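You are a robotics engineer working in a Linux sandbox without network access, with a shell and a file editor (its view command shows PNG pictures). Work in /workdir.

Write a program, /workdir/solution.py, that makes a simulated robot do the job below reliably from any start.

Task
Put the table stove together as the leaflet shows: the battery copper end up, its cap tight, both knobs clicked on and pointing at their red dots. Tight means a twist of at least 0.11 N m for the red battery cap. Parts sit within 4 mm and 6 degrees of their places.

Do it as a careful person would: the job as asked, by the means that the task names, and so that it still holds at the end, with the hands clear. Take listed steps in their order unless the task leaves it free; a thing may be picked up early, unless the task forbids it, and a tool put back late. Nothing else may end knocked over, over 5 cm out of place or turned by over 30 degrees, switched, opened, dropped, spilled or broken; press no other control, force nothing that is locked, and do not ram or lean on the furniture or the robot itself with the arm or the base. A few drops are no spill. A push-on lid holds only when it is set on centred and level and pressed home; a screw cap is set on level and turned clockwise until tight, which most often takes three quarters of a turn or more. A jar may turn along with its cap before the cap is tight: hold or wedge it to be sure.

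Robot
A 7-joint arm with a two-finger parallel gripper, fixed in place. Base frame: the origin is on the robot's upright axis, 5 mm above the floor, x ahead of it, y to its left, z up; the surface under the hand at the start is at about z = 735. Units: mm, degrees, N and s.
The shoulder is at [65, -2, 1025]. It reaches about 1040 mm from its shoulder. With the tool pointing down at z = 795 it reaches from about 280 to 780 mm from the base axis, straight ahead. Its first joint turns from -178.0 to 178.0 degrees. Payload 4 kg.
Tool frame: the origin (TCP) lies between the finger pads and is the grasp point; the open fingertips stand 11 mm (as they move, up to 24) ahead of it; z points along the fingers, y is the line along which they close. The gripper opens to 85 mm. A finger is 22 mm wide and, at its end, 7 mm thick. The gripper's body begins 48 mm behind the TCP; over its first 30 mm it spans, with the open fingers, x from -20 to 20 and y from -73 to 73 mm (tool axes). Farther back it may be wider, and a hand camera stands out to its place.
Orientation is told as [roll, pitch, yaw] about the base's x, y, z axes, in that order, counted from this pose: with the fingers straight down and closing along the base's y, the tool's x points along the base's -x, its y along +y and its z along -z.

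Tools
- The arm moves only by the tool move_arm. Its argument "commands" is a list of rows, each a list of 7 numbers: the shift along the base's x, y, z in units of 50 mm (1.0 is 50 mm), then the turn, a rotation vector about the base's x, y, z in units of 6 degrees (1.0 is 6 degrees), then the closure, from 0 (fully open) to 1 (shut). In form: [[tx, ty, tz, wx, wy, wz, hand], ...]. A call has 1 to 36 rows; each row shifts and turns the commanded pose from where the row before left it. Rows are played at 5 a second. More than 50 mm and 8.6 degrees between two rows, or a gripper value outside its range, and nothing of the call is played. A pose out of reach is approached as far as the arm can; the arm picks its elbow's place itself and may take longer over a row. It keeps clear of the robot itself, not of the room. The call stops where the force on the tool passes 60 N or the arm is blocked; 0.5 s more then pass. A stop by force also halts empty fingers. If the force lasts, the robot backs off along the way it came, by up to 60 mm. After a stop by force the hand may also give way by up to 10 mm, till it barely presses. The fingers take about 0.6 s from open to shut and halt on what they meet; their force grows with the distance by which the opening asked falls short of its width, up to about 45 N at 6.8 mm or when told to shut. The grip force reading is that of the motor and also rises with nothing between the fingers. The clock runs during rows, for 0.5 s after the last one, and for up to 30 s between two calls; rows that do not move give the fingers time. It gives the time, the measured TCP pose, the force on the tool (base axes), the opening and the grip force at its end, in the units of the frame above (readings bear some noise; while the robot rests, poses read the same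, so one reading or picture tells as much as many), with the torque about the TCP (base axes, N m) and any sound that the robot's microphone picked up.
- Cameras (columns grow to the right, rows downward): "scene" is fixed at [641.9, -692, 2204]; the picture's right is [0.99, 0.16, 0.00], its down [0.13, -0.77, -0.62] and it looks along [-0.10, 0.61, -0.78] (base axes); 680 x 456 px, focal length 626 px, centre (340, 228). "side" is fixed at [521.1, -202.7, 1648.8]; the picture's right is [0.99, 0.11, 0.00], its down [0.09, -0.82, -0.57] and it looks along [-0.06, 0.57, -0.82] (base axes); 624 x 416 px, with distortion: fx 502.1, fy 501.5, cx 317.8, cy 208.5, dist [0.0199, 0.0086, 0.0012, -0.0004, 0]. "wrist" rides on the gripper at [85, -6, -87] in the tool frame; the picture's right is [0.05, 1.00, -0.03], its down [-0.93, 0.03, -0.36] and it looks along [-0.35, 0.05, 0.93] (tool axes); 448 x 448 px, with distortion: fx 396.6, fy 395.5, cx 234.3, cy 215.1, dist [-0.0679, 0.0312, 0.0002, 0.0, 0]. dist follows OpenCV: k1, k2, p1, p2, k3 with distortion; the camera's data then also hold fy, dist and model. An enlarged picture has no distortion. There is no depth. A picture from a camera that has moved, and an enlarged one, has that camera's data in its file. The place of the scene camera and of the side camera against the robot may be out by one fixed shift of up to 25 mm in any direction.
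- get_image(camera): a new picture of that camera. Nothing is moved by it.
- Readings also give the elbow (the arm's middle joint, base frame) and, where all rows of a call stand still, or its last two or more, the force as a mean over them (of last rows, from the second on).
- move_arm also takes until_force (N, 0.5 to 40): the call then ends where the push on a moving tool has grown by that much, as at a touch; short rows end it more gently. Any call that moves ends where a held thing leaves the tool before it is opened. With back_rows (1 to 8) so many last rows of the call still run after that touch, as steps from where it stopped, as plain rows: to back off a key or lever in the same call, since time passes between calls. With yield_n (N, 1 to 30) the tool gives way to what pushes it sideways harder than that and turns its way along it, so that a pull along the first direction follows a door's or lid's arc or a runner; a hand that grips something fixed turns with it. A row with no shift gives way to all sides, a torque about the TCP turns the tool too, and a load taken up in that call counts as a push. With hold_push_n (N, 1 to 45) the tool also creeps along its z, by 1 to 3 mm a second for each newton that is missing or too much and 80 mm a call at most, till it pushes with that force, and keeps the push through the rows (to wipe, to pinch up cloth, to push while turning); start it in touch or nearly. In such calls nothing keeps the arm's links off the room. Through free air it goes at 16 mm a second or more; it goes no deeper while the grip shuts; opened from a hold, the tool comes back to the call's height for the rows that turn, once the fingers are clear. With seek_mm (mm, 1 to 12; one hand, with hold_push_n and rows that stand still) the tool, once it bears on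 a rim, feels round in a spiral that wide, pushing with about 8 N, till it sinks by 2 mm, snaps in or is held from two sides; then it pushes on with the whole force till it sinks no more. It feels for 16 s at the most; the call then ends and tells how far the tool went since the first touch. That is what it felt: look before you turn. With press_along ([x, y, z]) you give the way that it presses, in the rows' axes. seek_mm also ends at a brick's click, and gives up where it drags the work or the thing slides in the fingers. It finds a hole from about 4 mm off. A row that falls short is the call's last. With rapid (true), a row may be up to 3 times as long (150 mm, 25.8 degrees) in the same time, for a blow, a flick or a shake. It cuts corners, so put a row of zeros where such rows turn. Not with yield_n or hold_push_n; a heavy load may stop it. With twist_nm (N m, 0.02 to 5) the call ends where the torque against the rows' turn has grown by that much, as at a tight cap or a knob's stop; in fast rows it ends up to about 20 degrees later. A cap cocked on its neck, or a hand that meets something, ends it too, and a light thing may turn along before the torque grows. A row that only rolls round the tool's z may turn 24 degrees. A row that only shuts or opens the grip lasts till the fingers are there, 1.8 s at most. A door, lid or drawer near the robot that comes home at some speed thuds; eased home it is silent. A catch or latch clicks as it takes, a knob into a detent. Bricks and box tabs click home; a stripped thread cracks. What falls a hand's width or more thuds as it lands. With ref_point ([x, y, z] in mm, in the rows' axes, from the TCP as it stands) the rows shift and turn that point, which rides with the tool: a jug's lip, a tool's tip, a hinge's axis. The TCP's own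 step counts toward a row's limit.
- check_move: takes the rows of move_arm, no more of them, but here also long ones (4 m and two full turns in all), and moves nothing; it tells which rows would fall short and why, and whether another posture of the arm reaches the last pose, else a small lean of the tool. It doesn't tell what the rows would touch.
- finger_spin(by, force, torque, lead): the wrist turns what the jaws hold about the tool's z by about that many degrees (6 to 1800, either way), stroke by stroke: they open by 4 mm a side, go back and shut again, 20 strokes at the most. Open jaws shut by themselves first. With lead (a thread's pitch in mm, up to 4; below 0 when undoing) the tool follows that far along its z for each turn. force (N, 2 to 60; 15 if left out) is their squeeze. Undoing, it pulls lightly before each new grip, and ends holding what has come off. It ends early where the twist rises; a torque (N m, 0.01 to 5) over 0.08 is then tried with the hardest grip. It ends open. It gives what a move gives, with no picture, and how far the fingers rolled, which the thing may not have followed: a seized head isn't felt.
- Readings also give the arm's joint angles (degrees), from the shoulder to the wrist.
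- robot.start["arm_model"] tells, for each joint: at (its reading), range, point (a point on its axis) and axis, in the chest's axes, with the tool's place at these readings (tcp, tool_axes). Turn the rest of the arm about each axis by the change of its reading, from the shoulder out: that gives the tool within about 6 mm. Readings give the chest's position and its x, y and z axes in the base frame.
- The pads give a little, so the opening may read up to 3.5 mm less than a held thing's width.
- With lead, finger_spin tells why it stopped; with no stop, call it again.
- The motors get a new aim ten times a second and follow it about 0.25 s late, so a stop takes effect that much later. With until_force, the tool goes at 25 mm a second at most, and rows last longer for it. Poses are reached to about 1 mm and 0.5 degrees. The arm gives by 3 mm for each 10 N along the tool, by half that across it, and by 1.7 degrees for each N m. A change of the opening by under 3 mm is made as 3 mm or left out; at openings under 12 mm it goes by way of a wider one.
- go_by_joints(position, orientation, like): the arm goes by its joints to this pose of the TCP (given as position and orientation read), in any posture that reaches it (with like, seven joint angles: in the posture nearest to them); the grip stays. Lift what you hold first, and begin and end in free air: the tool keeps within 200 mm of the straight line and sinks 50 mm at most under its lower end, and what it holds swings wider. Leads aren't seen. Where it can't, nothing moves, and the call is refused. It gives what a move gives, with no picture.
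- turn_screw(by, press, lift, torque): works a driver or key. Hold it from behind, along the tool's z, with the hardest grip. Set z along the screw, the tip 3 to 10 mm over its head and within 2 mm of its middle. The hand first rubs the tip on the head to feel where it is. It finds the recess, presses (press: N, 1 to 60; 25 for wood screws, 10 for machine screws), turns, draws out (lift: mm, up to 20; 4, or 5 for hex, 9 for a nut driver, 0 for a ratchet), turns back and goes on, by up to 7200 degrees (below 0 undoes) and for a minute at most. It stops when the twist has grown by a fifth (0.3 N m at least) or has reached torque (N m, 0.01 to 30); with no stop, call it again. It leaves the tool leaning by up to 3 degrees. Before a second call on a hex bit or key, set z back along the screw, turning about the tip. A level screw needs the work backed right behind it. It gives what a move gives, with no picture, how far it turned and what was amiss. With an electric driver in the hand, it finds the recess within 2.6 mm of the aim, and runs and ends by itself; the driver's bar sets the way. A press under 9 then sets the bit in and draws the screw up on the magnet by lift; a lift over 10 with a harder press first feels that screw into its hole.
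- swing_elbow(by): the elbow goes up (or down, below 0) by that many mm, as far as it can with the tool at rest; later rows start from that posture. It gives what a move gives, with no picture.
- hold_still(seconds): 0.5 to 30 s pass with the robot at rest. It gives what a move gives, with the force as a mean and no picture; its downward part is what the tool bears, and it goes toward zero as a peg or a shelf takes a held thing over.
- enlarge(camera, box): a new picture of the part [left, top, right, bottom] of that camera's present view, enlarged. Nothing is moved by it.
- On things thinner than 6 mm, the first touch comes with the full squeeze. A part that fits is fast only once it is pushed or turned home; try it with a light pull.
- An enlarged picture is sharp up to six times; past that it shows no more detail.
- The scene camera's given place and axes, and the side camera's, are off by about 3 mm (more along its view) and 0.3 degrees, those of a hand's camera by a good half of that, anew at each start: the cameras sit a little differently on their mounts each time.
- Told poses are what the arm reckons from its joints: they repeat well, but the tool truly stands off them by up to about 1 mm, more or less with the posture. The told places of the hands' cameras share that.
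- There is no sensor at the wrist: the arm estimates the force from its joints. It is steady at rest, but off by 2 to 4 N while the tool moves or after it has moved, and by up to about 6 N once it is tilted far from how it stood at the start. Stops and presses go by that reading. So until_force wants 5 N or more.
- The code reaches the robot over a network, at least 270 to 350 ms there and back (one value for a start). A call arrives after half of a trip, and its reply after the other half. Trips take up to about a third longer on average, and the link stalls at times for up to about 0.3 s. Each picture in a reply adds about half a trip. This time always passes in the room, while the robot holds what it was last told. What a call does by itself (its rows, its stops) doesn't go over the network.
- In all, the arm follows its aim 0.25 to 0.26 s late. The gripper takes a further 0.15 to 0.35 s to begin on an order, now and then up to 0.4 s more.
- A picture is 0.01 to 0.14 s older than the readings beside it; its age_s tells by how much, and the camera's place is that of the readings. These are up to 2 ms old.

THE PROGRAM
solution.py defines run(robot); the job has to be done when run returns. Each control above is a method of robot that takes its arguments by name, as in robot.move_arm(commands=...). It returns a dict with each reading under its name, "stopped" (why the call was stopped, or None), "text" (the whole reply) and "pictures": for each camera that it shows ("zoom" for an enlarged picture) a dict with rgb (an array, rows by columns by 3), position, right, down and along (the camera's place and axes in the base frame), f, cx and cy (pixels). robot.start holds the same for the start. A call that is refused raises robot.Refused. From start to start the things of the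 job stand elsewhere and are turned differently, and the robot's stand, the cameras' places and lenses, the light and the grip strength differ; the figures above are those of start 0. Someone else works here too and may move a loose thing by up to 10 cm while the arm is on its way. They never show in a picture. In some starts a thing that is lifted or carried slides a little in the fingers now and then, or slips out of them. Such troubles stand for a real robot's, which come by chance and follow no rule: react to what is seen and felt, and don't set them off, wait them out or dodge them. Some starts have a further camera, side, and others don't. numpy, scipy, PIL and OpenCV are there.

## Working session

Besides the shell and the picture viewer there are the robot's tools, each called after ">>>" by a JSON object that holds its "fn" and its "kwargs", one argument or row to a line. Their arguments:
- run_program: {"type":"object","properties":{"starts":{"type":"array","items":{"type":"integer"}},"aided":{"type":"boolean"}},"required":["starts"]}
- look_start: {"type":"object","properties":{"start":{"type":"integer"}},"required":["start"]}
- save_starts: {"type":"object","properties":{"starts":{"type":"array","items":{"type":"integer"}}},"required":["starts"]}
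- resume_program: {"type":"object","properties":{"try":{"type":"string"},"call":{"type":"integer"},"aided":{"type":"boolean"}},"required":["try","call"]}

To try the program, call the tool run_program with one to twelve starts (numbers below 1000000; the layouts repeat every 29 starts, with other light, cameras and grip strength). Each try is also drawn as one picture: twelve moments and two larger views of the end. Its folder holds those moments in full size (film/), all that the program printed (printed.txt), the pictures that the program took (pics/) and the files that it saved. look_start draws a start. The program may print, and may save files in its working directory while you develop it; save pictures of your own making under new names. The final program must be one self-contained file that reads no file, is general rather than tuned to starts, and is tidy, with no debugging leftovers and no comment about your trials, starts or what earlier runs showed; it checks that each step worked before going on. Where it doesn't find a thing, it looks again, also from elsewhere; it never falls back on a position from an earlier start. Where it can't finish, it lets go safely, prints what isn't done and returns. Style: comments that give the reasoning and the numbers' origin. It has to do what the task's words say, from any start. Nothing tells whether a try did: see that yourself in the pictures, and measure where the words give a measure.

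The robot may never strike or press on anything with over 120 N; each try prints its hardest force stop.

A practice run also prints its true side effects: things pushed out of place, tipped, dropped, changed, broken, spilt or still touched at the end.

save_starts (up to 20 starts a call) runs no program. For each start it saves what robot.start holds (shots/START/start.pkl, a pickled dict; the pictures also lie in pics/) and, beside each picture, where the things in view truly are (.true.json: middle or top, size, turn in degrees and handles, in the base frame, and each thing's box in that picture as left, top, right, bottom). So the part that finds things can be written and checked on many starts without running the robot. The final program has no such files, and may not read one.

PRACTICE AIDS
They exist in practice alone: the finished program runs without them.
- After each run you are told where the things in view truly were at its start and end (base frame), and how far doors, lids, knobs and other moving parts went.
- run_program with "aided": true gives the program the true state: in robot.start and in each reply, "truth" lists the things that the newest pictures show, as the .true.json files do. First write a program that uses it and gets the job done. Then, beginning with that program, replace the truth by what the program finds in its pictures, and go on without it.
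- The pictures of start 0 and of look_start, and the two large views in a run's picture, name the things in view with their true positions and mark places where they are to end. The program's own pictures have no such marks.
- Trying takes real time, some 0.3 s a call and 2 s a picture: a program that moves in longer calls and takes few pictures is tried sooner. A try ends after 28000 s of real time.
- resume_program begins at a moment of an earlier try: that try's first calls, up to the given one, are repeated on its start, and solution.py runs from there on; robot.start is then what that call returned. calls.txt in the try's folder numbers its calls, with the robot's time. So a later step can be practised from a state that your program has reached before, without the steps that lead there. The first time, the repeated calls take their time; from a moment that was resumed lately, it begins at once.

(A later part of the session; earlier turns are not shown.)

```bash
cd /workdir; cat runs/020_start20/printed.txt | cut -c1-250 | head -60; cat runs/020_start20/calls.txt | cut -c1-200 | head -40
```

```text
> calibrate #0
   #1 1.1 move_a n1  p[-25.5, 375.8, 1111.0] o[0.1, 0.1, 0.1] F[-0.1, -0.2, -0.2] T[0.03, -0.02, 0.0] g45.2/0.1 j[-20  87  74]  
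  calib [ 0.5  1.5 -4.7]
> do drip bowl #2
   #3 3.5 move_a n15  p[-18.2, 379.3, 1115.2] o[0.9, 0.8, -1.9] F[0.1, -2.8, -1.4] T[0.41, 0.0, 0.01] g85.3/0.0 j[-19  86  74]  {'out of reach, approached as far as the arm can': "row 2 (row 2: the arm would meet the robot's body; short by 18.0 mm an
   #4 5.2 move_a n13  p[2.8, 387.8, 1126.9] o[3.3, 3.6, -8.8] F[-0.6, -0.5, 0.7] T[0.05, 0.0, 0.03] g85.3/0.0 j[-7 85 74]  {'out of reach, approached as far as the arm can': "row 2 (row 2: the arm would meet the robot's body; short by 26.0 mm and 8.0
drip bowl: the arm can't reach its goal
   #5 7.6 move_a n14  p[38.3, 403.0, 1147.0] o[5.5, 8.8, -20.3] F[-0.1, -1.7, -0.3] T[0.18, 0.02, 0.14] g85.3/0.0 j[19 84 74]  {'out of reach, approached as far as the arm can': "row 3 (row 3: the arm would meet the robot's body; short by 9.0 mm and 
   #6 11.0 move_a n10  p[133.5, 444.4, 1198.9] o[0.4, 25.6, -50.9] F[-2.0, -1.4, 0.1] T[0.19, -0.13, -0.08] g85.3/0.0 j[72 93 77]  {'out of reach, approached as far as the arm can': "row 5 (row 5: the arm would meet the robot's body; short by 18.0 mm
drip bowl: the arm can't reach its goal
   #7 12.3 move_a n8  p[133.1, 444.3, 1198.9] o[0.5, 25.6, -50.8] F[-2.1, -1.3, 0.2] T[0.18, -0.15, -0.08] g85.3/0.0 j[72 93 77]  {'out of reach, approached as far as the arm can': "row 2 (row 2: the arm would meet the robot's body; short by 25.0 mm 
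   #8 13.3 move_a n6  p[133.1, 444.3, 1198.9] o[0.5, 25.6, -50.8] F[-2.0, -1.6, -0.1] T[0.22, -0.11, -0.09] g85.3/0.0 j[72 93 77]  {'out of reach, approached as far as the arm can': "row 1 (row 1: the arm would meet the robot's body; short by 25.0 mm
drip bowl: the arm can't reach its goal
   #9 14.6 move_a n8  p[133.1, 444.3, 1198.9] o[0.5, 25.6, -50.8] F[-1.9, -1.2, 0.0] T[0.17, -0.11, -0.07] g85.3/0.2 j[72 93 77]  {'out of reach, approached as far as the arm can': "row 2 (row 2: the arm would meet the robot's body; short by 25.0 mm 
   #10 15.7 move_a n6  p[133.1, 444.3, 1198.9] o[0.5, 25.6, -50.8] F[-2.1, -1.6, 0.1] T[0.22, -0.14, -0.09] g85.3/0.1 j[72 93 77]  {'out of reach, approached as far as the arm can': "row 1 (row 1: the arm would meet the robot's body; short by 25.0 mm
drip bowl: the arm can't reach its goal
   #11 16.9 move_a n8  p[133.1, 444.3, 1198.9] o[0.5, 25.6, -50.8] F[-2.1, -1.3, 0.0] T[0.19, -0.14, -0.08] g85.3/0.0 j[72 93 77]  {'out of reach, approached as far as the arm can': "row 2 (row 2: the arm would meet the robot's body; short by 25.0 mm
   #12 17.9 move_a n6  p[133.1, 444.3, 1198.9] o[0.5, 25.6, -50.8] F[-1.9, -1.5, 0.0] T[0.2, -0.11, -0.08] g85.3/0.0 j[72 93 77]  {'out of reach, approached as far as the arm can': "row 1 (row 1: the arm would meet the robot's body; short by 25.0 mm 
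drip bowl: the arm can't reach its goal
   #13 19.2 move_a n8  p[133.1, 444.3, 1198.9] o[0.5, 25.6, -50.8] F[-1.9, -1.5, 0.2] T[0.19, -0.12, -0.08] g85.3/0.0 j[72 93 77]  {'out of reach, approached as far as the arm can': "row 2 (row 2: the arm would meet the robot's body; short by 25.0 mm
   #14 20.2 move_a n6  p[133.1, 444.3, 1198.9] o[0.5, 25.6, -50.8] F[-1.9, -1.5, 0.0] T[0.2, -0.11, -0.08] g85.3/0.1 j[72 93 77]  {'out of reach, approached as far as the arm can': "row 1 (row 1: the arm would meet the robot's body; short by 25.0 mm 
drip bowl: the arm can't reach its goal
   #15 21.4 move_a n8  p[133.1, 444.3, 1198.9] o[0.5, 25.6, -50.8] F[-2.0, -1.6, 0.2] T[0.21, -0.14, -0.08] g85.3/0.0 j[72 93 77]  {'out of reach, approached as far as the arm can': "row 2 (row 2: the arm would meet the robot's body; short by 25.0 mm
   #16 22.5 move_a n6  p[133.1, 444.3, 1198.9] o[0.5, 25.6, -50.8] F[-2.0, -1.5, 0.5] T[0.18, -0.14, -0.08] g85.3/0.1 j[72 93 77]  {'out of reach, approached as far as the arm can': "row 1 (row 1: the arm would meet the robot's body; short by 25.0 mm
drip bowl: the arm can't reach its goal
   #17 23.8 move_a n8  p[133.1, 444.3, 1198.9] o[0.5, 25.6, -50.8] F[-2.1, -1.3, 0.2] T[0.17, -0.15, -0.09] g85.3/0.0 j[72 93 77]  {'out of reach, approached as far as the arm can': "row 2 (row 2: the arm would meet the robot's body; short by 25.0 mm
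   #18 24.8 move_a n6  p[133.1, 444.3, 1198.9] o[0.5, 25.6, -50.8] F[-1.9, -1.5, 0.1] T[0.2, -0.12, -0.08] g85.3/0.1 j[72 93 77]  {'out of reach, approached as far as the arm can': "row 1 (row 1: the arm would meet the robot's body; short by 25.0 mm 
drip bowl: the arm can't reach its goal
   #19 26.0 move_a n8  p[133.1, 444.3, 1198.9] o[0.5, 25.6, -50.8] F[-2.0, -1.3, 0.2] T[0.16, -0.13, -0.07] g85.3/0.0 j[72 93 77]  {'out of reach, approached as far as the arm can': "row 2 (row 2: the arm would meet the robot's body; short by 25.0 mm
   #20 27.1 move_a n6  p[133.1, 444.3, 1198.9] o[0.5, 25.6, -50.8] F[-2.1, -1.5, 0.1] T[0.2, -0.14, -0.08] g85.3/0.0 j[72 93 77]  {'out of reach, approached as far as the arm can': "row 1 (row 1: the arm would meet the robot's body; short by 25.0 mm 
drip bowl: the arm can't reach its goal
   #21 28.3 move_a n8  p[133.1, 444.3, 1198.9] o[0.5, 25.6, -50.8] F[-1.9, -1.4, 0.0] T[0.2, -0.12, -0.09] g85.3/0.0 j[72 93 77]  {'out of reach, approached as far as the arm can': "row 2 (row 2: the arm would meet the robot's body; short by 25.0 mm 
   #22 29.3 move_a n6  p[133.1, 444.3, 1198.9] o[0.5, 25.6, -50.8] F[-1.8, -1.2, -0.1] T[0.17, -0.1, -0.06] g85.3/0.1 j[72 93 77]  {'out of reach, approached as far as the arm can': "row 1 (row 1: the arm would meet the robot's body; short by 25.0 mm
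drip bowl: the arm can't reach its goal
Not done: drip bowl, drip bowl, large burner head, small burner head, large flame ring, small flame ring, large burner lid, small burner lid, pot stand, pot stand, knob, knob, battery, battery cap
   #23 30.8 move_a n3  p[133.0, 444.2, 1231.4] o[0.6, 25.6, -50.8] F[-0.9, -2.1, 0.0] T[0.26, -0.06, -0.07] g85.3/0.2 j[66 97 73]  {'out of reach, approached as far as the arm can': "row 1 (row 1: the arm would meet the robot's body; short by 9.0 mm 
   #24 31.8 move_a n3  p[133.1, 444.2, 1230.6] o[0.5, 25.6, -50.9] F[-0.7, -2.1, 0.1] T[0.26, -0.04, -0.05] g85.3/0.0 j[66 97 73]  {'out of reach, approached as far as the arm can': "row 1 (row 1: the arm would meet the robot's body; short by 24.0 mm
                                                                                                                                                                                                                                                          
 END calls 24 t 31.8 cpu 1 mem 102
1 1.1 s move_arm
2 1.4 s enlarge
3 3.5 s move_arm
4 5.2 s move_arm
5 7.6 s move_arm
6 11.0 s move_arm
7 12.3 s move_arm
8 13.3 s move_arm
9 14.6 s move_arm
10 15.7 s move_arm
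11 16.9 s move_arm
12 17.9 s move_arm
13 19.2 s move_arm
14 20.2 s move_arm
15 21.4 s move_arm
16 22.5 s move_arm
17 23.8 s move_arm
18 24.8 s move_arm
19 26.0 s move_arm
20 27.1 s move_arm
21 28.3 s move_arm
22 29.3 s move_arm
23 30.8 s move_arm
24 31.8 s move_arm
```

```bash
cd /workdir/dev; wc -l p*.py; cat p1_math.py p5_arm.py
```

```text
   88 p1_math.py
  200 p2_solids.py
  180 p3_kit.py
  314 p4_vision.py
  164 p5_arm.py
  327 p6_bench.py
   73 p7_grip.py
  300 p8_job.py
 1646 total
import collections
import contextlib
import functools
import itertools
from dataclasses import dataclass, replace

import cv2
import numpy as np
from numpy.lib.stride_tricks import sliding_window_view
from scipy.spatial import ConvexHull
from scipy.spatial.transform import Rotation

# ---------------------------------------------------------------- geometry
# Millimetres and degrees throughout; a pose is a 4 x 4 matrix.

X, Y, Z = np.eye(3)
norm = np.linalg.norm


def unit(v):
    return v / np.maximum(norm(v, axis=-1, keepdims=True), 1e-12)


def wrap(degrees):
    return (degrees + 180) % 360 - 180


def heading(v):
    return np.degrees(np.arctan2(v[1], v[0]))


def angle_between(a, b):
    return np.degrees(np.arccos(np.clip(unit(a) @ unit(b), -1, 1)))


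def shift(v):
    pose = np.eye(4)
    pose[:3, 3] = v
    return pose


def turn(vector, about=(0, 0, 0)):
    """The turn by a rotation vector (degrees) about a point."""
    pose = np.eye(4)
    pose[:3, :3] = cv2.Rodrigues(np.radians(np.asarray(vector, float)))[0]
    pose[:3, 3] = about - pose[:3, :3] @ about
    return pose


def turn_vector(pose):
    return Rotation.from_matrix(pose[:3, :3]).as_rotvec(degrees=True)


def swing(a, b, about=(0, 0, 0)):
    """The shortest turn that takes direction a to direction b."""
    axis = np.cross(a, b)
    if norm(axis) < 1e-9:
        axis = np.cross(a, X if abs(a[0]) < 0.9 else Y)
    return turn(unit(axis) * angle_between(a, b), about)


def inverse(pose):
    out = np.eye(4)
    out[:3, :3] = pose[:3, :3].T
    out[:3, 3] = -pose[:3, :3].T @ pose[:3, 3]
    return out


def apply(pose, points):
    return np.asarray(points, float) @ pose[:3, :3].T + pose[:3, 3]


def origin(pose):
    return pose[:3, 3]


def axis_of(pose):
    return pose[:3, 2]


def tilt_of(pose):
    return angle_between(axis_of(pose), Z)


def ramp(value, zero, one):
    return np.clip((value - zero) / (one - zero), 0, 1)


# ---------------------------------------------------------------- the arm

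DOWN = np.diag([-1.0, 1, -1, 1])    # the tool's axes at orientation [0, 0, 0]
ROW_MM, ROW_DEGREES = 45.0, 8.0     # just inside what move_arm allows for a row
TOUCH = 7.0                         # N; the force reading wanders by up to 4 N in motion
MAST = 126.0                        # from the shoulder, the heading of the robot's own camera mast

Posture = collections.namedtuple("Posture", "wrist swivel bend roll")


class Trouble(Exception):
    """Something went wrong that a fresh look and another attempt may mend."""


class Arm:
    """Moves the tool by poses, and takes pictures with the wrist camera."""

    def __init__(self, robot):
        self.robot = robot
        self.read(robot.start)
        self.aim = self.pose    # what the next row starts from; a tool in contact stands off it
        self.opening = FULL_GAP
        self.heard = ""
        model, wrist = robot.start["arm_model"], robot.start["pictures"]["wrist"]
        joints = np.array([*model["point"], model["tcp"]])
        self.shoulder = robot.start["chest position"] + joints[0] * [1, 1, 0]
        self.upper_arm, self.forearm, self.hand_length = norm(np.diff(joints[1::2], axis=0), axis=1)
        self.span = self.upper_arm + self.forearm - 6   # keeps the elbow bent by 15 degrees
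        self.mount = inverse(self.pose) @ camera_pose(wrist)
        self.f, self.centre = wrist["f"], np.array([wrist["cx"], wrist["cy"]])
        self.frame = len(wrist["rgb"])
        self.camera_error = np.zeros(3)     # told place less true place, in the tool's axes

    def read(self, reply):
        self.pose = shift(reply["position"])
        self.pose[:3, :3] = Rotation.from_euler("xyz", reply["orientation"], degrees=True).as_matrix()
        self.pose = self.pose @ DOWN
        self.gap, self.joints = reply["finger_gap"], reply["joint angles"]

    def call(self, control, **arguments):
        try:
            reply = getattr(self.robot, control)(**arguments)
        except self.robot.Refused as refusal:
            raise Trouble(f"{control} was refused ({refusal})") from None
        if "position" in reply:
            self.read(reply)
        self.heard += f" {reply.get('heard', '')}"
        return reply

    def posture(self, pose):
        """With the elbow up: the wrist as seen from the shoulder, and the angles of its three joints."""
        wrist = origin(pose) - self.hand_length * axis_of(pose) - self.shoulder
        length = min(norm(wrist), self.span)
        ahead = unit(wrist)
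        cosine = min((self.forearm ** 2 + length ** 2 - self.upper_arm ** 2) / (2 * self.forearm * length), 1)
        forearm = cosine * ahead - np.sqrt(max(1 - cosine ** 2, 0)) * unit(Z - ahead[2] * ahead)
        aside = unit(np.cross(Z, wrist))
        swivel = heading([np.cross(aside, forearm), aside] @ axis_of(pose))
        x, y, z = forearm @ pose[:3, :3]
        return Posture(wrist, swivel, heading((z, np.hypot(x, y))), heading((x, y)))

    def strain(self, pose):
        """0 for an easy pose, 1 or 2 near a limit of the arm, infinite beyond it."""
        wrist, swivel, bend, roll = self.posture(pose)
        # Bend and roll end at 117 and 175 degrees; a straight wrist is singular; the pedestal takes up 230 mm.
        margins = np.array([(self.span - norm(wrist)) / 12, (norm(wrist[:2]) - 230) / 60,
                            (111 - bend) / 18, (bend - 12) / 15, (168 - abs(roll)) / 20])
        if margins.min() < 0:
            return np.inf
        # Swivelled past a right angle the wrist may flip over; near the mast the elbow has to give way.
        return float(ramp(margins, 1, 0) ** 2 @ [1, 1, 2, 1, 1] + 2 * ramp(abs(swivel), 60, 110) ** 2
                     + 2 * ramp(heading(wrist), MAST - 50, MAST - 15) ** 2)

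    def drawn_in(self, pose):
        """The pose, shifted towards the shoulder as far as the arm's length demands."""
        wrist = self.posture(pose).wrist
        excess = norm(wrist[:2]) - np.sqrt(self.span ** 2 - wrist[2] ** 2)
        return shift(-max(excess, 0) * unit(wrist * [1, 1, 0])) @ pose

    def way(self, start, goal, step=ROW_MM):
        """Poses a row apart on the straight way. The hand rolls round the side that the last joint allows."""
        offset = origin(goal) - origin(start)
        lean = turn_vector(swing(axis_of(start), axis_of(goal)))

        def poses(roll):
            count = int(max(norm(offset) / step, np.hypot(norm(lean), roll) / ROW_DEGREES)) + 1
            return [shift(s * offset) @ turn(s * lean, origin(start)) @ start @ turn(s * roll * Z)
                    for s in np.linspace(0, 1, count + 1)]

        short = turn_vector(inverse(turn(lean) @ start) @ goal)[2]
        last_joint = np.unwrap([self.posture(pose).roll for pose in poses(short)], period=360)
        return poses(short + 360 * round(last_joint[-1] / 360))[1:]

    def move(self, *goals, step=ROW_MM, pause=1, **options):
        """Through the goals in straight legs, then some still rows to settle. Ends at any stop."""
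        path = [self.aim]
        for goal in goals:
            path += self.way(path[-1], goal, step)
        path += path[-1:] * pause
        rows = [[*(origin(b) - origin(a)) / 50, *turn_vector(b @ inverse(a)) / 6, 1 - self.opening / FULL_GAP]
                for a, b in itertools.pairwise(path)]
        for first in range(0, len(rows), 36):
            reply = self.call("move_arm", commands=np.array(rows[first:first + 36]).tolist(), **options)
            self.aim = self.pose if reply["stopped"] else path[:first + 37][-1]
            if reply["stopped"]:
                break
        return reply

    def go(self, *goals, **options):
        """A move through free air, which nothing should stop."""
        # A held push leaves the robot's own aim deeper than it tells, so the next move ends short.
        for legs in (goals, goals[-1:]):
            if stopped := self.move(*legs, **options)["stopped"]:
                raise Trouble(f"the arm {stopped}")
            self.aim = self.pose
            if norm(origin(self.pose) - origin(goals[-1])) < 8:
                return
        raise Trouble("the arm can't reach its goal")

    def set_opening(self, opening):
        self.opening = float(np.clip(opening, 0, FULL_GAP))
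        return self.move()

    def picture(self, corner, side):
        box = [int(v) for v in (*corner, *np.add(corner, side))]
        return self.call("enlarge", camera="wrist", box=box)["pictures"]["zoom"]

    def view(self, picture):
        fingers = Thing(finger_shape(round(self.gap)), self.pose)
        centre = np.array([picture["cx"], picture["cy"]]) - 0.5     # told from the corner of the first pixel
        pose = shift(-self.pose[:3, :3] @ self.camera_error) @ camera_pose(picture)
        return View(picture["rgb"], pose, picture["f"], centre, [fingers])

    def calibrate(self):
        """The camera sits up to some 6 mm off its told place. Where it sees the pads tells by how much."""
        self.set_opening(45)
        pads = Thing(pad_shape(self.gap), self.pose)
        view = self.look(pads.outline, 6)
        view.hand = []
        starts = [pads.moved(shift(self.pose[:3, :3] @ offset)) for offset in itertools.product((-3, 3), repeat=3)]
        seen = max((fit(view, start, 4, 0.2) for start in starts), key=lambda found: found.quality)
        if seen.quality > 0.5:
            self.camera_error += (seen.middle - pads.middle) @ self.pose[:3, :3]

    def look(self, points, margin):
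        """The view from here, enlarged so that it just holds the points with a margin in mm."""
        local = apply(inverse(self.pose @ self.mount), points)
        pixels = local[:, :2] / local[:, 2:] * self.f + self.centre
        low, high = np.clip([pixels.min(0), pixels.max(0)], 0, self.frame)
        side = int(np.clip((high - low).max() + 2 * margin * self.f / local[:, 2].mean(), self.frame / 6, self.frame))
        return self.view(self.picture(np.clip((low + high - side) // 2, 0, self.frame - side), side))

    def panorama(self):
        """The whole view from here at twice the sharpness, joined from four quarters."""
        side = self.frame // 2 + 8
        corners = itertools.product((0, self.frame - side), repeat=2)
        return self.view(joined([self.picture(corner, side) for corner in corners]))

    def aimed(self, point, distance, attitude):
        """The tool pose with that attitude whose camera looks at the point from that far."""
        camera = attitude @ self.mount
        return shift(point - distance * axis_of(camera) - origin(camera)) @ attitude
```

```bash
cd /workdir/dev; cat p6_bench.py
```

```text
# ---------------------------------------------------------------- the table

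PROVEN = 0.42           # fits to the real thing stand at 0.5 to 1, chance fits under 0.4
ROUGH = 20.0            # a wide view tells a part's distance to about this
LEANING = (0, 14, 28)   # a part that lies on the edge of a draining board leans by up to 35 degrees


def toppled(name):
    """The other tilts at which a part can rest. A ring is the same either way up."""
    tilts = {"knob": (127, 180), "battery": (90,), "cap": (90, 180), "stand": (110, 180), "ring": (90,)}
    return tilts.get(name.split()[-1], (180,))


def board_through(points):
    """The steep board in which most of the points lie, or None."""
    triples = np.random.default_rng(0).choice(points, (200, 3))
    normals = unit(np.cross(triples[:, 1] - triples[:, 0], triples[:, 2] - triples[:, 0]))
    in_plane = abs((points - triples[:, :1]) @ normals[..., None])[..., 0] < 5
    points = points[max(in_plane & (norm(normals[:, :2], axis=1, keepdims=True) > 0.5), key=np.sum)]
    points = points[(norm(points[:, None] - points, axis=2) < 60).sum(1) > 10]
    if len(points) < 20:
        return None
    normal = np.linalg.svd(points - points.mean(0), full_matrices=False)[2][2]
    across = unit(np.cross(Z, normal))
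    pose = shift(points.mean(0))
    pose[:3, :3] = np.column_stack([across, np.cross(normal, across), normal])
    local, border = apply(inverse(pose), points), np.array([25, 25, 0])
    return Thing(Shape("leaflet", [Box(GREY, local.min(0) - border, local.max(0) + border)], 360), pose)


class Table:
    """Knows what is where on the table, and finds out by looking."""

    def __init__(self, arm):
        self.arm = arm
        self.level, self.scale, self.kit = 740.0, 1.0, catalogue(1.0)   # nominal until the stove is measured
        self.stove, self.doubted = None, True
        self.loose, self.fitted = [], []
        self.tried = None       # the seat to which a part was last brought
        self.ledge = None       # the board beside the part that was last looked at
        self.bumps = []         # where the fingers met something unseen
        self.refuted = []       # sightings that a close look didn't bear out
        self.leaflet = None
        self.workplace = None   # the lines that bound the robot, the stove and the parts as first seen
        self.held = None        # the part in the hand, in the tool's frame
        # The scene camera is trained on the work, which tells on which side of the robot it is.
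        scene = camera_pose(arm.robot.start["pictures"]["scene"])
        aim = origin(scene) + axis_of(scene) * (self.level - origin(scene)[2]) / axis_of(scene)[2]
        self.bearing = heading(aim - arm.shoulder)
        self.sweeps = 0

    def at(self, seat):
        """The thing as it is when in that seat."""
        return Thing(self.kit[seat.name], self.stove @ shift(self.scale * np.array([seat.x, seat.y, seat.z])))

    def things(self):
        return [*map(self.at, BARE_STOVE + self.fitted), *self.loose, *self.bumps]

    def in_front(self, view, thing):
        """The other things that hide some of this one."""
        return [other for other in self.things()
                if not (other.shape is thing.shape and norm(other.middle - thing.middle) < thing.shape.radius + 8)
                and other not in self.bumps and other.hides(view.eye, thing.outline[::5] + 0.5 * Z).any()]

    def outside(self, points):
        """How far the points reach out of the workplace, towards walls that the cameras can't make out."""
        if self.workplace is None:
            return 0.0
        return (points[:, :2] @ self.workplace[:, :2].T + self.workplace[:, 2]).max()

    def awkwardness(self, pose):
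        """0 for a hand that points straight down with ease, no more than its own half width out of the workplace."""
        overhang = max(self.outside(apply(pose, hand_corners(0))) - 60, 0)
        return self.arm.strain(pose) + (angle_between(axis_of(pose), -Z) / 30) ** 2 + (overhang / 15) ** 2

    def crowding(self, pose, gap, but=None):
        """0 where the hand has a centimetre of room, rising to infinite where it would touch."""
        others = [thing for thing in (*self.things(), self.leaflet) if thing and thing is not but]
        room = min(hand_room(pose, gap, thing) for thing in others)
        return np.inf if room < 1 else 3 * ramp(room, 10, 1) ** 2

    def travel(self, goal):
        """Up, across and down to the goal: just over whatever stands near the way, so that nothing can fall far."""
        arm = self.arm
        outline = hand_corners(round(min(arm.opening, arm.gap)))
        if self.held:
            outline = np.vstack([outline, self.held.outline])
        way = [arm.pose, *arm.way(arm.pose, goal, ROW_MM - 5)]
        track = np.array([origin(pose) for pose in way])
        # A pot stand, the tallest part, reaches 70 mm over the table on a board and 120 on the stove.
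        tops = [self.level + 120] if self.doubted else [self.level + 70] + [
            thing.outline[:, 2].max() for thing in self.things()
            if norm((track - thing.middle)[:, :2], axis=1).min() < thing.shape.extent + 220]

        def cleared(pose):
            pose = arm.drawn_in(shift(Z * max(0, max(tops) + 15 - apply(pose, outline)[:, 2].min())) @ pose)
            while self.leaflet and hand_room(pose, arm.opening, self.leaflet) < 10:
                pose = shift(10 * unit((arm.shoulder - origin(pose)) * [1, 1, 0])) @ pose
            return pose

        arm.go(*map(cleared, way), goal)
        # Left alone the elbow drifts sideways, which Arm.posture doesn't reckon with.
        if abs(arm.joints[2]) > 30:
            arm.call("swing_elbow", by=300)

    def vantages(self, points, distance):
        """Tool poses of one attitude that look at each of the points from above."""
        arm = self.arm
        sideways = unit(np.cross(np.mean(points, axis=0) - arm.shoulder, Z))
        choices = [[arm.aimed(point, distance, turn(lean * sideways) @ turn(yaw * Z) @ DOWN) for point in points]
                   for lean in (0, 15, 30, 45) for yaw in range(0, 360, 15)]
        return min(choices, key=lambda poses: max(map(self.awkwardness, poses))
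                   + abs(arm.posture(poses[0]).roll - arm.joints[6]) / 400
                   + 50 * any(self.leaflet and hand_room(pose, FULL_GAP, self.leaflet) < 10 for pose in poses))

    def spot(self, bearing, reach, height):
        return np.r_[self.arm.shoulder[:2], self.level + height] + reach * turn(bearing * Z)[:3, 0]

    def unwind(self):
        """Brings back a wrist that has flipped over. That swings the hand about, so it is done high up."""
        arm, place = self.arm, self.spot(self.bearing, 470, 340)
        if arm.joints[5] < 0 or abs(arm.joints[4]) > 120:
            arm.move(arm.drawn_in(shift(80 * Z) @ arm.pose))
            arm.move(shift(place - origin(arm.pose)) @ arm.pose)
            arm.call("go_by_joints", position=place.tolist(), orientation=[0, 0, wrap(self.bearing + 180)],
                     like=[self.bearing, 20, 0, 80, 0, 80, 0])
            arm.aim = arm.pose

    def overlook(self, eye_side, side, reach):
        """A wide view of the table at that reach, from high over it. The sides are angles from the bearing."""
        arm = self.arm
        aim, upright = self.spot(self.bearing + side, reach, 0), turn((self.bearing + side + 90) * Z) @ DOWN
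        # Raised so high, the forearm is level with the head of the mast, so it stays well to the right of it.
        eyes = [self.spot(min(self.bearing, MAST - 88) + eye_side, out, min(2 * arm.f * SEARCH_GRAIN, 620))
                for out in (550, 510, 590)]
        arm.opening = FULL_GAP      # that puts the fingers in the picture's corners
        self.travel(min((shift(eye) @ swing(-Z, aim - eye) @ upright @ inverse(arm.mount) for eye in eyes),
                        key=arm.strain))
        return arm.panorama()

    def sweep(self):
        """Overlapping views of the arc that the arm can reach. The hand keeps to the middle, away from any wall."""
        sides = np.linspace(-42, 42, 4 + self.sweeps % 2)
        self.sweeps += 1
        if wrap(heading(origin(self.arm.pose) - self.arm.shoulder) - self.bearing) > 0:
            sides = sides[::-1]
        return [self.overlook(0.7 * side, side, 590) for side in sides]

    def find_leaflet(self):
        """The leaflet leans close behind the stove. Its print, seen from two places, shows what to keep off."""
        self.bearing = heading(origin(self.stove) - self.arm.shoulder)
        points = printed_points(*(self.overlook(side, 0, 860) for side in (-7, 7)))
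        points = points[points[:, 2] > self.level + 25]
        self.leaflet = board_through(points) if len(points) else None

    def survey(self):
        self.doubted = True
        views = self.sweep()
        self.find_stove(views)
        if not self.leaflet:
            self.find_leaflet()
        self.measure_stove()
        self.list_parts(views)
        if self.workplace is None:
            sure = [self.at(BARE_STOVE[0]), *(thing for thing in self.loose if standing(thing) > PROVEN)]
            self.workplace = ConvexHull(np.vstack([self.arm.shoulder, *(t.outline for t in sure)])[:, :2]).equations
        self.doubted = False

    def landmarks(self):
        """What shows where the stove is: for each burner and the well, the seats whose part may be uppermost."""
        piles = [*([boss, *stack] for boss, _, *stack, _ in BURNERS), [WELL, CAP]]
        piles = [pile[sum(seat in self.fitted for seat in pile):] for pile in piles]
        return [pile[:1 + (self.tried in pile[1:])] for pile in piles]

    def stove_through(self, sightings, top):
        """From sightings (seat, view, thing) and the height of its top: the stove's pose, scale and misfit."""
        plan = np.array([complex(seat.x, seat.y) for seat, _, _ in sightings])
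        found = [view.on_level(view.project(thing.middle), top + seat.z * self.scale + thing.shape.middle[2])
                 if seat is not CAP else thing.middle for seat, view, thing in sightings]
        found = np.array([complex(x, y) for x, y, _ in found])
        factor, middle = np.polyfit(plan, found, 1)
        pose = shift([middle.real, middle.imag, top]) @ turn(np.angle(factor, deg=True) * Z)
        return pose, abs(factor), abs(factor * plan + middle - found).max()

    def find_stove(self, views):
        """Takes the pair of burners that lie the right distance apart and have the well beside them."""
        *burners, wells = self.landmarks()
        top = self.level + BODY_HEIGHT * self.scale
        sightings = [[(seat, view, thing) for seat in seats for view in views
                      for thing in search(view, self.kit[seat.name], top + seat.z, [0])
                      if standing(thing) > 0.25 and abs(thing.foot - top - seat.z) < 45] for seats in burners]
        best = 0.35 ** 4
        for *pair, well in itertools.product(*sightings, wells):
            stove, scale, _ = self.stove_through(pair, top)
            if abs(scale - 1) < 0.1:
                third = Thing(self.kit[well.name], stove @ shift(scale * np.array([well.x, well.y, well.z])))
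                proof = max(standing(refind(view, third, 3, 1)) for view in views) ** 2
                proof *= np.prod([standing(thing) for _, _, thing in pair])
                if proof > best:
                    best, self.stove = proof, stove
        if self.stove is None:
            raise Trouble("the stove wasn't found")

    def measure_stove(self):
        """Close looks at the landmarks. The arm's own travel between them gives the stove's size."""
        landmarks, sightings, known = self.landmarks(), [], self.workplace is not None
        for seats, pose in zip(landmarks, self.vantages([self.at(seats[0]).middle for seats in landmarks], 200)):
            self.travel(pose)
            view = self.arm.look(self.at(seats[-1]).outline, 25)
            found = [(seat, view, mark) for seat in seats
                     for mark in search(view, self.kit[seat.name], self.at(seat).foot, [0], places=2)
                     if standing(mark) > 0.3]
            sightings += sorted(found, key=lambda sighting: standing(sighting[2]))[-1:]
        # Once the size is known two are enough, and a fallen part may cover the third.
        if len(sightings) < (2 if known else 3):
            raise Trouble("the stove isn't where it seemed to be")
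        for _ in range(3):
            sightings = [(seat, view, fit(view, Thing(self.kit[seat.name], shift(mark.middle - mark.shape.middle)),
                                          (5, 5, 10), 0.2)) for seat, view, mark in sightings]
            top = np.mean([mark.foot - seat.z * self.scale for seat, _, mark in sightings[:2]])
            if known:     # size and height are known best from the bare stove
                top = self.level + BODY_HEIGHT * self.scale
            stove, scale, misfit = self.stove_through(sightings, top)
            if misfit > 3 or abs(scale - self.scale) > (0.03 if known else 0.1):
                raise Trouble("the stove doesn't measure up")
            if not known:
                self.scale, self.kit = scale, catalogue(scale)
        self.stove, self.level = stove, top - BODY_HEIGHT * self.scale

    def may_lie(self, view, slack, thing):
        """Whether a loose part can be there: on the table, a board or the stove, inside nothing and behind nothing."""
        stove = [self.at(seat) for seat in BARE_STOVE + self.fitted]
        taken = any(other.shape is thing.shape and norm(thing.middle - other.middle) < 20 for other in stove)
        if taken or self.outside(thing.middle[None]) > 130:
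            return False
        outline, height = thing.outline[::3], thing.foot - self.level
        apart = min(other.distance(outline).min() for other in stove)
        hidden = np.any([other.hides(view.eye, outline + slack * Z) for other in (*stove, self.leaflet) if other], 0)
        return min(apart, height) > -slack and min(apart, height - 2 * MAT_HEIGHT) < slack and hidden.mean() < 0.7

    def list_parts(self, views):
        """Shares out the sightings, the best first, so that no two parts claim one place."""
        def promise(thing):
            return standing(thing) - 0.1 * (tilt_of(thing.pose) > 45) - 0.2 * sum(
                old.shape.name == thing.shape.name and norm(old.middle - thing.middle) < 25 for old in self.refuted)

        wanted = [seat.name for seat in STEPS if seat not in self.fitted]
        # The wide views are searched at the table's height only, so what lies on the stove stays listed.
        self.loose = [thing for thing in self.loose if thing.foot > self.level + 30]
        for name in {thing.shape.name for thing in self.loose} & set(wanted):
            wanted.remove(name)
        for fallen in (False, True):
            sightings = [thing for name in sorted(set(wanted)) for view in views for thing in search(
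                view, self.kit[name], self.level + MAT_HEIGHT / 2, (*LEANING, *toppled(name)) if fallen else [0],
                lambda thing: thing.foot < self.level + 30 and self.may_lie(view, ROUGH, thing))]
            for thing in sorted(sightings, key=promise, reverse=True):
                apart = all(norm((thing.middle - other.middle)[:2]) > 0.7 * (thing.shape.radius + other.shape.radius)
                            for other in self.loose)
                if thing.shape.name in wanted and apart and standing(thing) > (0.3 if fallen else PROVEN):
                    wanted.remove(thing.shape.name)
                    self.loose.append(thing)

    def settled(self, view, thing):
        """A part that is nearly level at the height of the table or of a board is exactly so."""
        if tilt_of(thing.pose) > np.clip(np.degrees(2 / thing.shape.radius), 2, 8):
            return thing
        thing = thing.moved(swing(axis_of(thing.pose), Z, thing.middle))
        rise = min(self.level - thing.foot, self.level + MAT_HEIGHT * self.scale - thing.foot, key=abs)
        sight = thing.middle - view.eye
        return thing.moved(shift(sight * rise / sight[2])) if abs(rise) < 5 else thing

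    def look_round(self, place):
        """A wide view that takes in some 13 cm round the place."""
        self.travel(self.vantages([place], 270)[0])
        self.arm.set_opening(FULL_GAP)
        return self.arm.look(place[None], 200)

    def measure_part(self, rough):
        """The part as an enlarged picture shows it, whichever way up; None if it is no such part."""
        near = self.arm.look(rough.outline, 12)
        allowed = functools.partial(self.may_lie, near, 8)
        found = [fit(near, rough, (3, 3, 6), 6)]
        for tilts in (LEANING, toppled(rough.shape.name)):
            found += search(near, rough.shape, max(rough.foot, self.level), tilts, allowed, places=1)
        best = max(filter(allowed, found), key=explained, default=None)
        return self.settled(near, best) if best and standing(best) > PROVEN else None

    def inspect(self, name, place):
        """The loose part of that name at or near the place; or None."""
        top, roughs = origin(self.stove)[2], []
        place = np.r_[place[:2], min(place[2], top)]
        wide = self.look_round(place)
        levels = (self.level + MAT_HEIGHT / 2, top + 5, top + 30)
        for level, tilts in itertools.product(levels, (LEANING, toppled(name))):
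            found = search(wide, self.kit[name], level, tilts, functools.partial(self.may_lie, wide, ROUGH), places=3)
            roughs += [rough for rough in found if standing(rough) > PROVEN / 2]
            if any(standing(rough) > PROVEN and norm(rough.middle - place) < 25 for rough in roughs):
                break
        for rough in sorted(roughs, key=lambda rough: norm(rough.middle - place) / 500 - standing(rough))[:4]:
            if norm((rough.middle - place)[:2]) > 60:   # near the picture's edge, or a finger
                place, wide = rough.middle, self.look_round(rough.middle)
            if part := self.measure_part(rough):
                height = MAT_HEIGHT * self.scale
                self.ledge = part.foot < self.level + height / 2 and ledge_beside(wide, part, height, self.things())
                return part
        return None

    def leads(self, name, place):
        """Where parts of that name were last seen, the nearest to the place first."""
        return sorted((thing for thing in self.loose if thing.shape.name == name),
                      key=lambda thing: norm(thing.middle - place))

    def locate(self, seat):
        """A loose part for the seat: from where one was last seen, else from the stove, onto which it may have fallen."""
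        for lead in (*self.leads(seat.name, self.at(seat).middle), *(self.at(stack[0]) for stack in BURNERS)):
            if part := self.inspect(seat.name, lead.middle):
                stale = self.leads(seat.name, part.middle)[:1]
                self.loose = [part, *(thing for thing in self.loose
                                      if thing not in stale and norm(thing.middle - part.middle) > 12)]
                return part
            if lead in self.loose:
                self.loose.remove(lead)
                self.refuted.append(lead)
        self.doubted = True
        raise Trouble(f"the {seat.name} wasn't found")
```

```bash
cd /workdir/dev; cat p8_job.py
```

```text
# ---------------------------------------------------------------- the job

STANDOFF = 45.0     # a last look is taken from here, with the fingers still above every low part
ATTEMPTS = 10       # for one step; turning a part over takes up to two of them
DETOUR = 7.0        # the cost of setting a part down and taking it anew; a plain transfer costs 0 to 3
STROKE = 90         # degrees; longer strokes would force the cap sideways by the camera's error
TWIST = 0.4         # N m: the 0.11 asked for, and 0.26 by which the reading can swing with no load


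class Fitter:
    """Carries out the leaflet's steps."""

    def __init__(self, robot):
        self.arm = Arm(robot)
        self.table = Table(self.arm)
        self.grip = None
        self.clicked = []   # the seats at which a knob was heard to take
        self.vacated = []   # parts as they lay before they were taken: places known to bear a part

    def in_seat(self, seat, grip):
        """The poses that fill the seat, if this grip comes at it steeply enough."""
        place = self.table.at(seat)
        if angle_between(axis_of(grip.tool), -Z) < 43:
            for yaw in range(0, 360, place.shape.period or 30):
                yield place.pose @ turn(yaw * Z), 0

    def set_down(self, shape, spot, grip):
        """Poses on the spot, as upright as the hand can manage. Within its tipping angle a part falls onto its base."""
        closing, tipping = grip.tool[:3, 1], 0.8 * heading((shape.middle[2], shape.radius))
        for tilt in (-90, *np.linspace(-tipping, tipping, 9), 90):
            pose = turn(tilt * closing) @ shift(-shape.middle)
            pose = shift(-Thing(shape, pose).foot * Z) @ pose
            # A hand that leans far can't go all the way down, and a squat part may drop that little.
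            drop = max(grip.too_low(pose, 0), 0)
            if (pose @ grip.tool)[2, 2] < -0.3 and drop < tipping / 3:
                for yaw in range(0, 360, 30):
                    yield shift(spot + drop * Z) @ turn(yaw * Z) @ pose, drop / 4 + (
                        10 if abs(tilt) == 90 else 3 * (tilt / tipping) ** 2)

    def free_spot(self, part):
        """Of the places where a part has lain: a level and roomy one, in easy reach."""
        def merit(former):
            room = min(thing.distance(former.middle[None], 150)[0] for thing in self.table.things() if thing is not part)
            reach = norm((former.middle - self.arm.shoulder)[:2])
            return (min(room - part.shape.radius, 40) + former.shape.radius - 5 * tilt_of(former.pose)
                    - abs(reach - 560) / 10 - 1000 * (former.foot > self.table.level + 25))

        former = max([*self.vacated, part], key=merit)
        return np.array([*former.middle[:2], former.foot])

    def plan(self, part, seat):
        """A grip, a goal, and whether that is the seat. A toppled part is first stood up elsewhere."""
        cost, grip, goal = best_transfer(self.table, part, functools.partial(self.in_seat, seat))
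        if cost > DETOUR:
            aside = best_transfer(self.table, part, functools.partial(self.set_down, part.shape, self.free_spot(part)))
            if aside[0] + DETOUR < cost:
                return *aside[1:], False
        if not grip:
            self.table.bumps.clear()
            raise Trouble(f"the hand can't get at the {seat.name}")
        return grip, goal, True

    def lift(self, height):
        """Whether what is held comes up freely. A knob or a cap that has taken hold is not torn off."""
        arm = self.arm
        return not arm.move(arm.drawn_in(shift(height * Z) @ arm.pose), pause=0, until_force=2 * TOUCH)["stopped"]

    def pick(self, part, grip):
        arm, table, name = self.arm, self.table, part.shape.name
        self.grip, arm.opening = grip, grip.opening
        table.travel(part.pose @ grip.tool @ shift(-STANDOFF * Z))
        view = arm.look(part.outline, 8)
        seen = table.settled(view, refind(view, part, 3, 4, table.in_front(view, part)))
        if seen.seen < 0.25:
            seen = part
        elif seen.quality < 0.6 * part.quality:
            raise Trouble(f"the {name} is no longer where it was")
        pose = seen.pose @ grip.tool
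        arm.move(pose @ shift((10 - STANDOFF) * Z), pose, until_force=TOUCH)
        if norm(origin(arm.pose) - origin(pose)) > 2.5:
            table.bumps.append(Thing(footprint_shape(round(arm.gap)), arm.pose))
            raise Trouble(f"the fingers didn't get down to the {name}")
        arm.set_opening(0)
        if not max(grip.width - 4, 1.5) < arm.gap < grip.width + 3:
            raise Trouble(f"the fingers missed the {name}")
        if not self.lift(20):
            raise Trouble(f"the {name} didn't come up")
        table.loose.remove(part)
        table.bumps.clear()
        table.held = seen.moved(inverse(pose))
        self.vacated.append(seen)

    def see_held(self, view, doubt):
        """Measures the part in the fingers. It can only slide and turn in the pads' plane, unless it is at their tips."""
        tool, held = self.arm.pose, self.table.held
        part = fit(view, held.moved(tool), (doubt, 1.5, doubt), (0.1, 2 * doubt, 0.1), frame=tool)
        if part.quality < 0.55:
            slips = [shift([x, 0, z]) @ turn([sag, lean, 0], fingertip(self.arm.gap) * Z) for x in (-6, 0, 6)
                     for z, sag in ((0, 0), (6, 0), (6, -10), (6, 10)) for lean in (-15, 0, 15)]
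            part = max([part, *(fit(view, held.moved(tool @ slip), (3, 1.5, 3), (3, 6, 1), frame=tool) for slip in slips)],
                       key=lambda thing: thing.quality + 0.1 * (thing is part))
        if part.quality < PROVEN or self.arm.gap < 1.5:
            raise Trouble(f"the {held.shape.name} has slipped in the fingers")
        self.table.held = part.moved(inverse(tool))
        return part

    def line_up(self, seat, goal):
        """Brings the held part over its seat. Seen in one picture with its mate, the camera's errors cancel."""
        arm, table = self.arm, self.table
        proof = 0
        table.travel(shift((seat.entry + STANDOFF) * Z) @ goal @ inverse(table.held.pose))
        # From high up a bowl can hide its mate, and a mate that hardly shows disproves nothing.
        for doubt, telling, height in ((2.5, 0.3, 14), (1.0, 0, 6)):
            mate = table.at(seat.mate)
            view = arm.look(np.vstack([table.held.moved(arm.pose).outline, mate.outline]), 8)
            blockers = [self.see_held(view, doubt), *table.in_front(view, mate)]
            finder, mm = (fit, doubt) if proof else (refind, 2.5)
            seen = finder(view, mate, (mm, mm, 0.4), 0.1, blockers)
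            if seen.quality > PROVEN and seen.seen > 0.3 * proof + 0.1:
                correction, proof = shift((seen.middle - mate.middle) * [1, 1, 0]), seen.seen
                table.stove, goal = correction @ table.stove, correction @ goal
            if not proof and seen.seen >= telling:
                table.doubted = True
                raise Trouble(f"the {seat.mate.name} isn't where it was")
            arm.go(shift((seat.entry + height) * Z) @ goal @ inverse(table.held.pose), until_force=2 * TOUCH)
        return goal

    def lower_in(self, seat, goal):
        """Lowers the held part until it bears. If it stops on a rim it is lined up anew, then felt in."""
        arm = self.arm
        for feel in (False, True, True):
            goal = self.line_up(seat, goal)
            pose = goal @ inverse(self.table.held.pose)
            down_to = origin(pose)[2] + seat.proud + 2.5     # half of the shallowest seat's depth
            arm.heard, self.table.tried = "", seat
            arm.move(shift((seat.entry + 3) * Z) @ pose, shift(-4 * Z) @ pose, step=2, until_force=TOUCH)
            if arm.gap < 1.5:
                raise Trouble(f"the {seat.name} has slipped out of the fingers")
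            if feel and origin(arm.pose)[2] > down_to:
                arm.move(pause=3, hold_push_n=8, seek_mm=4, press_along=[0, 0, -1])
            if origin(arm.pose)[2] < down_to:
                return
            if not self.lift(seat.entry + 10):
                break
        raise Trouble(f"the {seat.name} doesn't go in")

    def click_on(self, seat):
        """Presses the knob ever harder until it is heard to take."""
        arm, forces = self.arm, [20, 32, 45, 58]
        while "snap" not in arm.heard and "click" not in arm.heard:
            if not forces:
                raise Trouble("the knob didn't click")
            force = forces.pop(0)
            arm.move(pause=7, hold_push_n=min(force, 45), press_along=[0, 0, -1])
            if force > 45:  # past the limit of a held push, the arm's own spring adds 10 N for each 3 mm
                arm.move(shift(0.3 * (45 - force) * Z) @ arm.aim, step=1, pause=4)
        self.clicked.append(seat)

    def let_go(self):
        """Opens, draws back, and notes where the part was left."""
        arm, table = self.arm, self.table
        if table.held:
            table.loose.append(table.held.moved(arm.pose))
        arm.set_opening(max(self.grip.opening, arm.gap + 4))
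        table.held = self.grip = None
        arm.go(arm.drawn_in(arm.pose @ shift(-STANDOFF * Z)))

    def see_seated(self, seat):
        """The part as seen in its seat, or None. The limits keep a millimetre and a degree inside the task's."""
        play = seat.proud / 2   # a cap may be anywhere on its thread
        place = self.table.at(seat).moved(shift(play * Z * (seat is CAP)))
        view = self.arm.look(place.outline, 8)
        # Of the battery only the end shows: too little to tell its lean, which the well limits anyway.
        part = fit(view, place, 3, 0.5 if seat is BATTERY else 3, self.table.in_front(view, place))
        off = part.middle - place.middle
        askew = norm(turn_vector(part.pose @ inverse(place.pose))) if place.shape.period else tilt_of(part.pose)
        good = part.quality > PROVEN and part.coloured > 0.3 and norm(off[:2]) < 3 and abs(off[2]) < 3 + play
        return part if good and askew < 5 and (seat in self.clicked or seat not in KNOBS) else None

    def screw_tight(self, cap):
        """Turns the cap in strokes, each up to a firm twist, until it is seen to sink no further."""
        arm, table, heights = self.arm, self.table, []

        def stroke_end(grip):
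            if arm.posture(cap.pose @ grip.tool).roll > STROKE - 160:
                yield cap.pose @ turn(-STROKE * Z), 0

        cap = Thing(cap.shape, shift(origin(cap.pose)))
        self.grip = best_transfer(table, cap, stroke_end)[1]
        if not self.grip:
            raise Trouble("the hand can't turn the battery cap")
        table.travel(cap.pose @ self.grip.tool @ shift(-STANDOFF * Z))
        arm.go(cap.pose @ self.grip.tool, until_force=2 * TOUCH)
        while True:
            seen = fit(arm.look(cap.outline, 6), cap, 1.5, 0.1)
            if seen.quality < PROVEN:
                table.doubted = True
                raise Trouble("the battery cap has moved aside")
            cap = Thing(cap.shape, shift(origin(seen.pose)))
            heights.append(cap.foot)
            arc = [cap.pose @ turn(-angle * Z) @ self.grip.tool for angle in np.linspace(0, STROKE, 13)]
            arm.set_opening(0)
            # The thread's pitch is 2 mm, so three free strokes sink the cap by 1.5 mm.
            if len(heights) > 3 and heights[-4] - cap.foot < 0.5:
                break
            arm.move(*(shift(-Z) @ pose for pose in arc[1:]), pause=0, twist_nm=TWIST)
            arm.set_opening(self.grip.opening)
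            reached = np.argmin([norm(turn_vector(pose @ inverse(arm.pose))) for pose in arc])
            arm.go(*arc[reached::-1])
        if cap.foot > table.at(CAP).foot + 2:
            table.held = cap.moved(inverse(arm.pose))   # to be taken off and set on anew, if it will come
            raise Trouble("the battery cap doesn't go down its thread")
        # A stop makes the hand spring back and ease the cap, so the last turn runs on till the pads slip.
        arm.move(*arc[1:4])
        self.let_go()

    def set_aside(self, goal):
        """Sets the held part down on the table or a board."""
        pose = goal @ inverse(self.table.held.pose)
        self.table.travel(self.arm.drawn_in(shift(25 * Z) @ pose))
        self.arm.move(shift(-2 * Z) @ pose, step=2.5, until_force=TOUCH)
        self.let_go()

    def carry_in(self, seat):
        """Takes a part to the seat. False if it was only stood up for the next attempt."""
        part = self.table.locate(seat)
        grip, goal, direct = self.plan(part, seat)
        self.pick(part, grip)
        if not direct:
            self.set_aside(goal)
            return False
        self.lower_in(seat, goal)
        if seat in KNOBS:
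            self.click_on(seat)
        self.let_go()
        return True

    def attempt(self, seat):
        """One go at a step; True if the step is then done."""
        table, part = self.table, None
        if table.tried is seat:
            table.travel(table.vantages([table.at(seat).middle], 220)[0])
            part = self.see_seated(seat)
        if not part:
            if not self.carry_in(seat):
                return False
            if not (part := self.see_seated(seat)):
                raise Trouble(f"the {seat.name} doesn't sit in its place")
        if seat is CAP:
            self.screw_tight(part)
        table.loose = [thing for thing in table.loose if thing.shape.name != seat.name
                       or norm((thing.middle - part.middle)[:2]) > 30]
        table.fitted.append(seat)
        return True

    def recover(self):
        """Gets the hand empty and clear after a mishap; a part that is still held is set down."""
        arm, table = self.arm, self.table
        if table.held and arm.set_opening(0)["finger_gap"] > 1.5 and self.lift(STANDOFF):
            part, grip = table.held.moved(arm.pose), Grip(inverse(table.held.pose), self.grip.width)
            goals = [(cost + table.awkwardness(goal @ grip.tool) + table.crowding(goal @ grip.tool, grip.opening), goal)
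                     for goal, cost in self.set_down(part.shape, self.free_spot(part), grip)]
            self.set_aside(min([(99, self.vacated[-1].pose), *goals], key=lambda option: option[0])[1])
        elif self.grip:
            self.let_go()
        table.unwind()

    def do(self, seat):
        """Whether the step could be done. Each attempt begins with an empty hand and a new look."""
        for count in range(ATTEMPTS):
            try:
                self.recover()
                if self.table.doubted or count % 4 == 3:
                    self.table.survey()
                if self.attempt(seat):
                    return True
            except Trouble as trouble:
                print(f"{seat.name}: {trouble}")
        with contextlib.suppress(Trouble):
            self.recover()
        return False

    def confirm(self, seat):
        """Looks again at a part that later work may have shifted, and sets it right if so."""
        self.table.fitted.remove(seat)
        self.table.loose.append(self.table.at(seat))
        self.table.tried = seat
        return self.do(seat)


def run(robot):
    fitter = Fitter(robot)
    fitter.arm.calibrate()
    # The pot stands alone lie open and loose, right beside the knobs and the cap.
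    if all(map(fitter.do, STEPS)) and all(fitter.confirm(stack[-1]) for stack in BURNERS):
        print("The stove is put together.")
    else:
        print("Not done:", ", ".join(seat.name for seat in STEPS if seat not in fitter.table.fitted))
    with contextlib.suppress(Trouble):
        fitter.arm.go(fitter.arm.drawn_in(shift(80 * Z) @ fitter.arm.pose))
```

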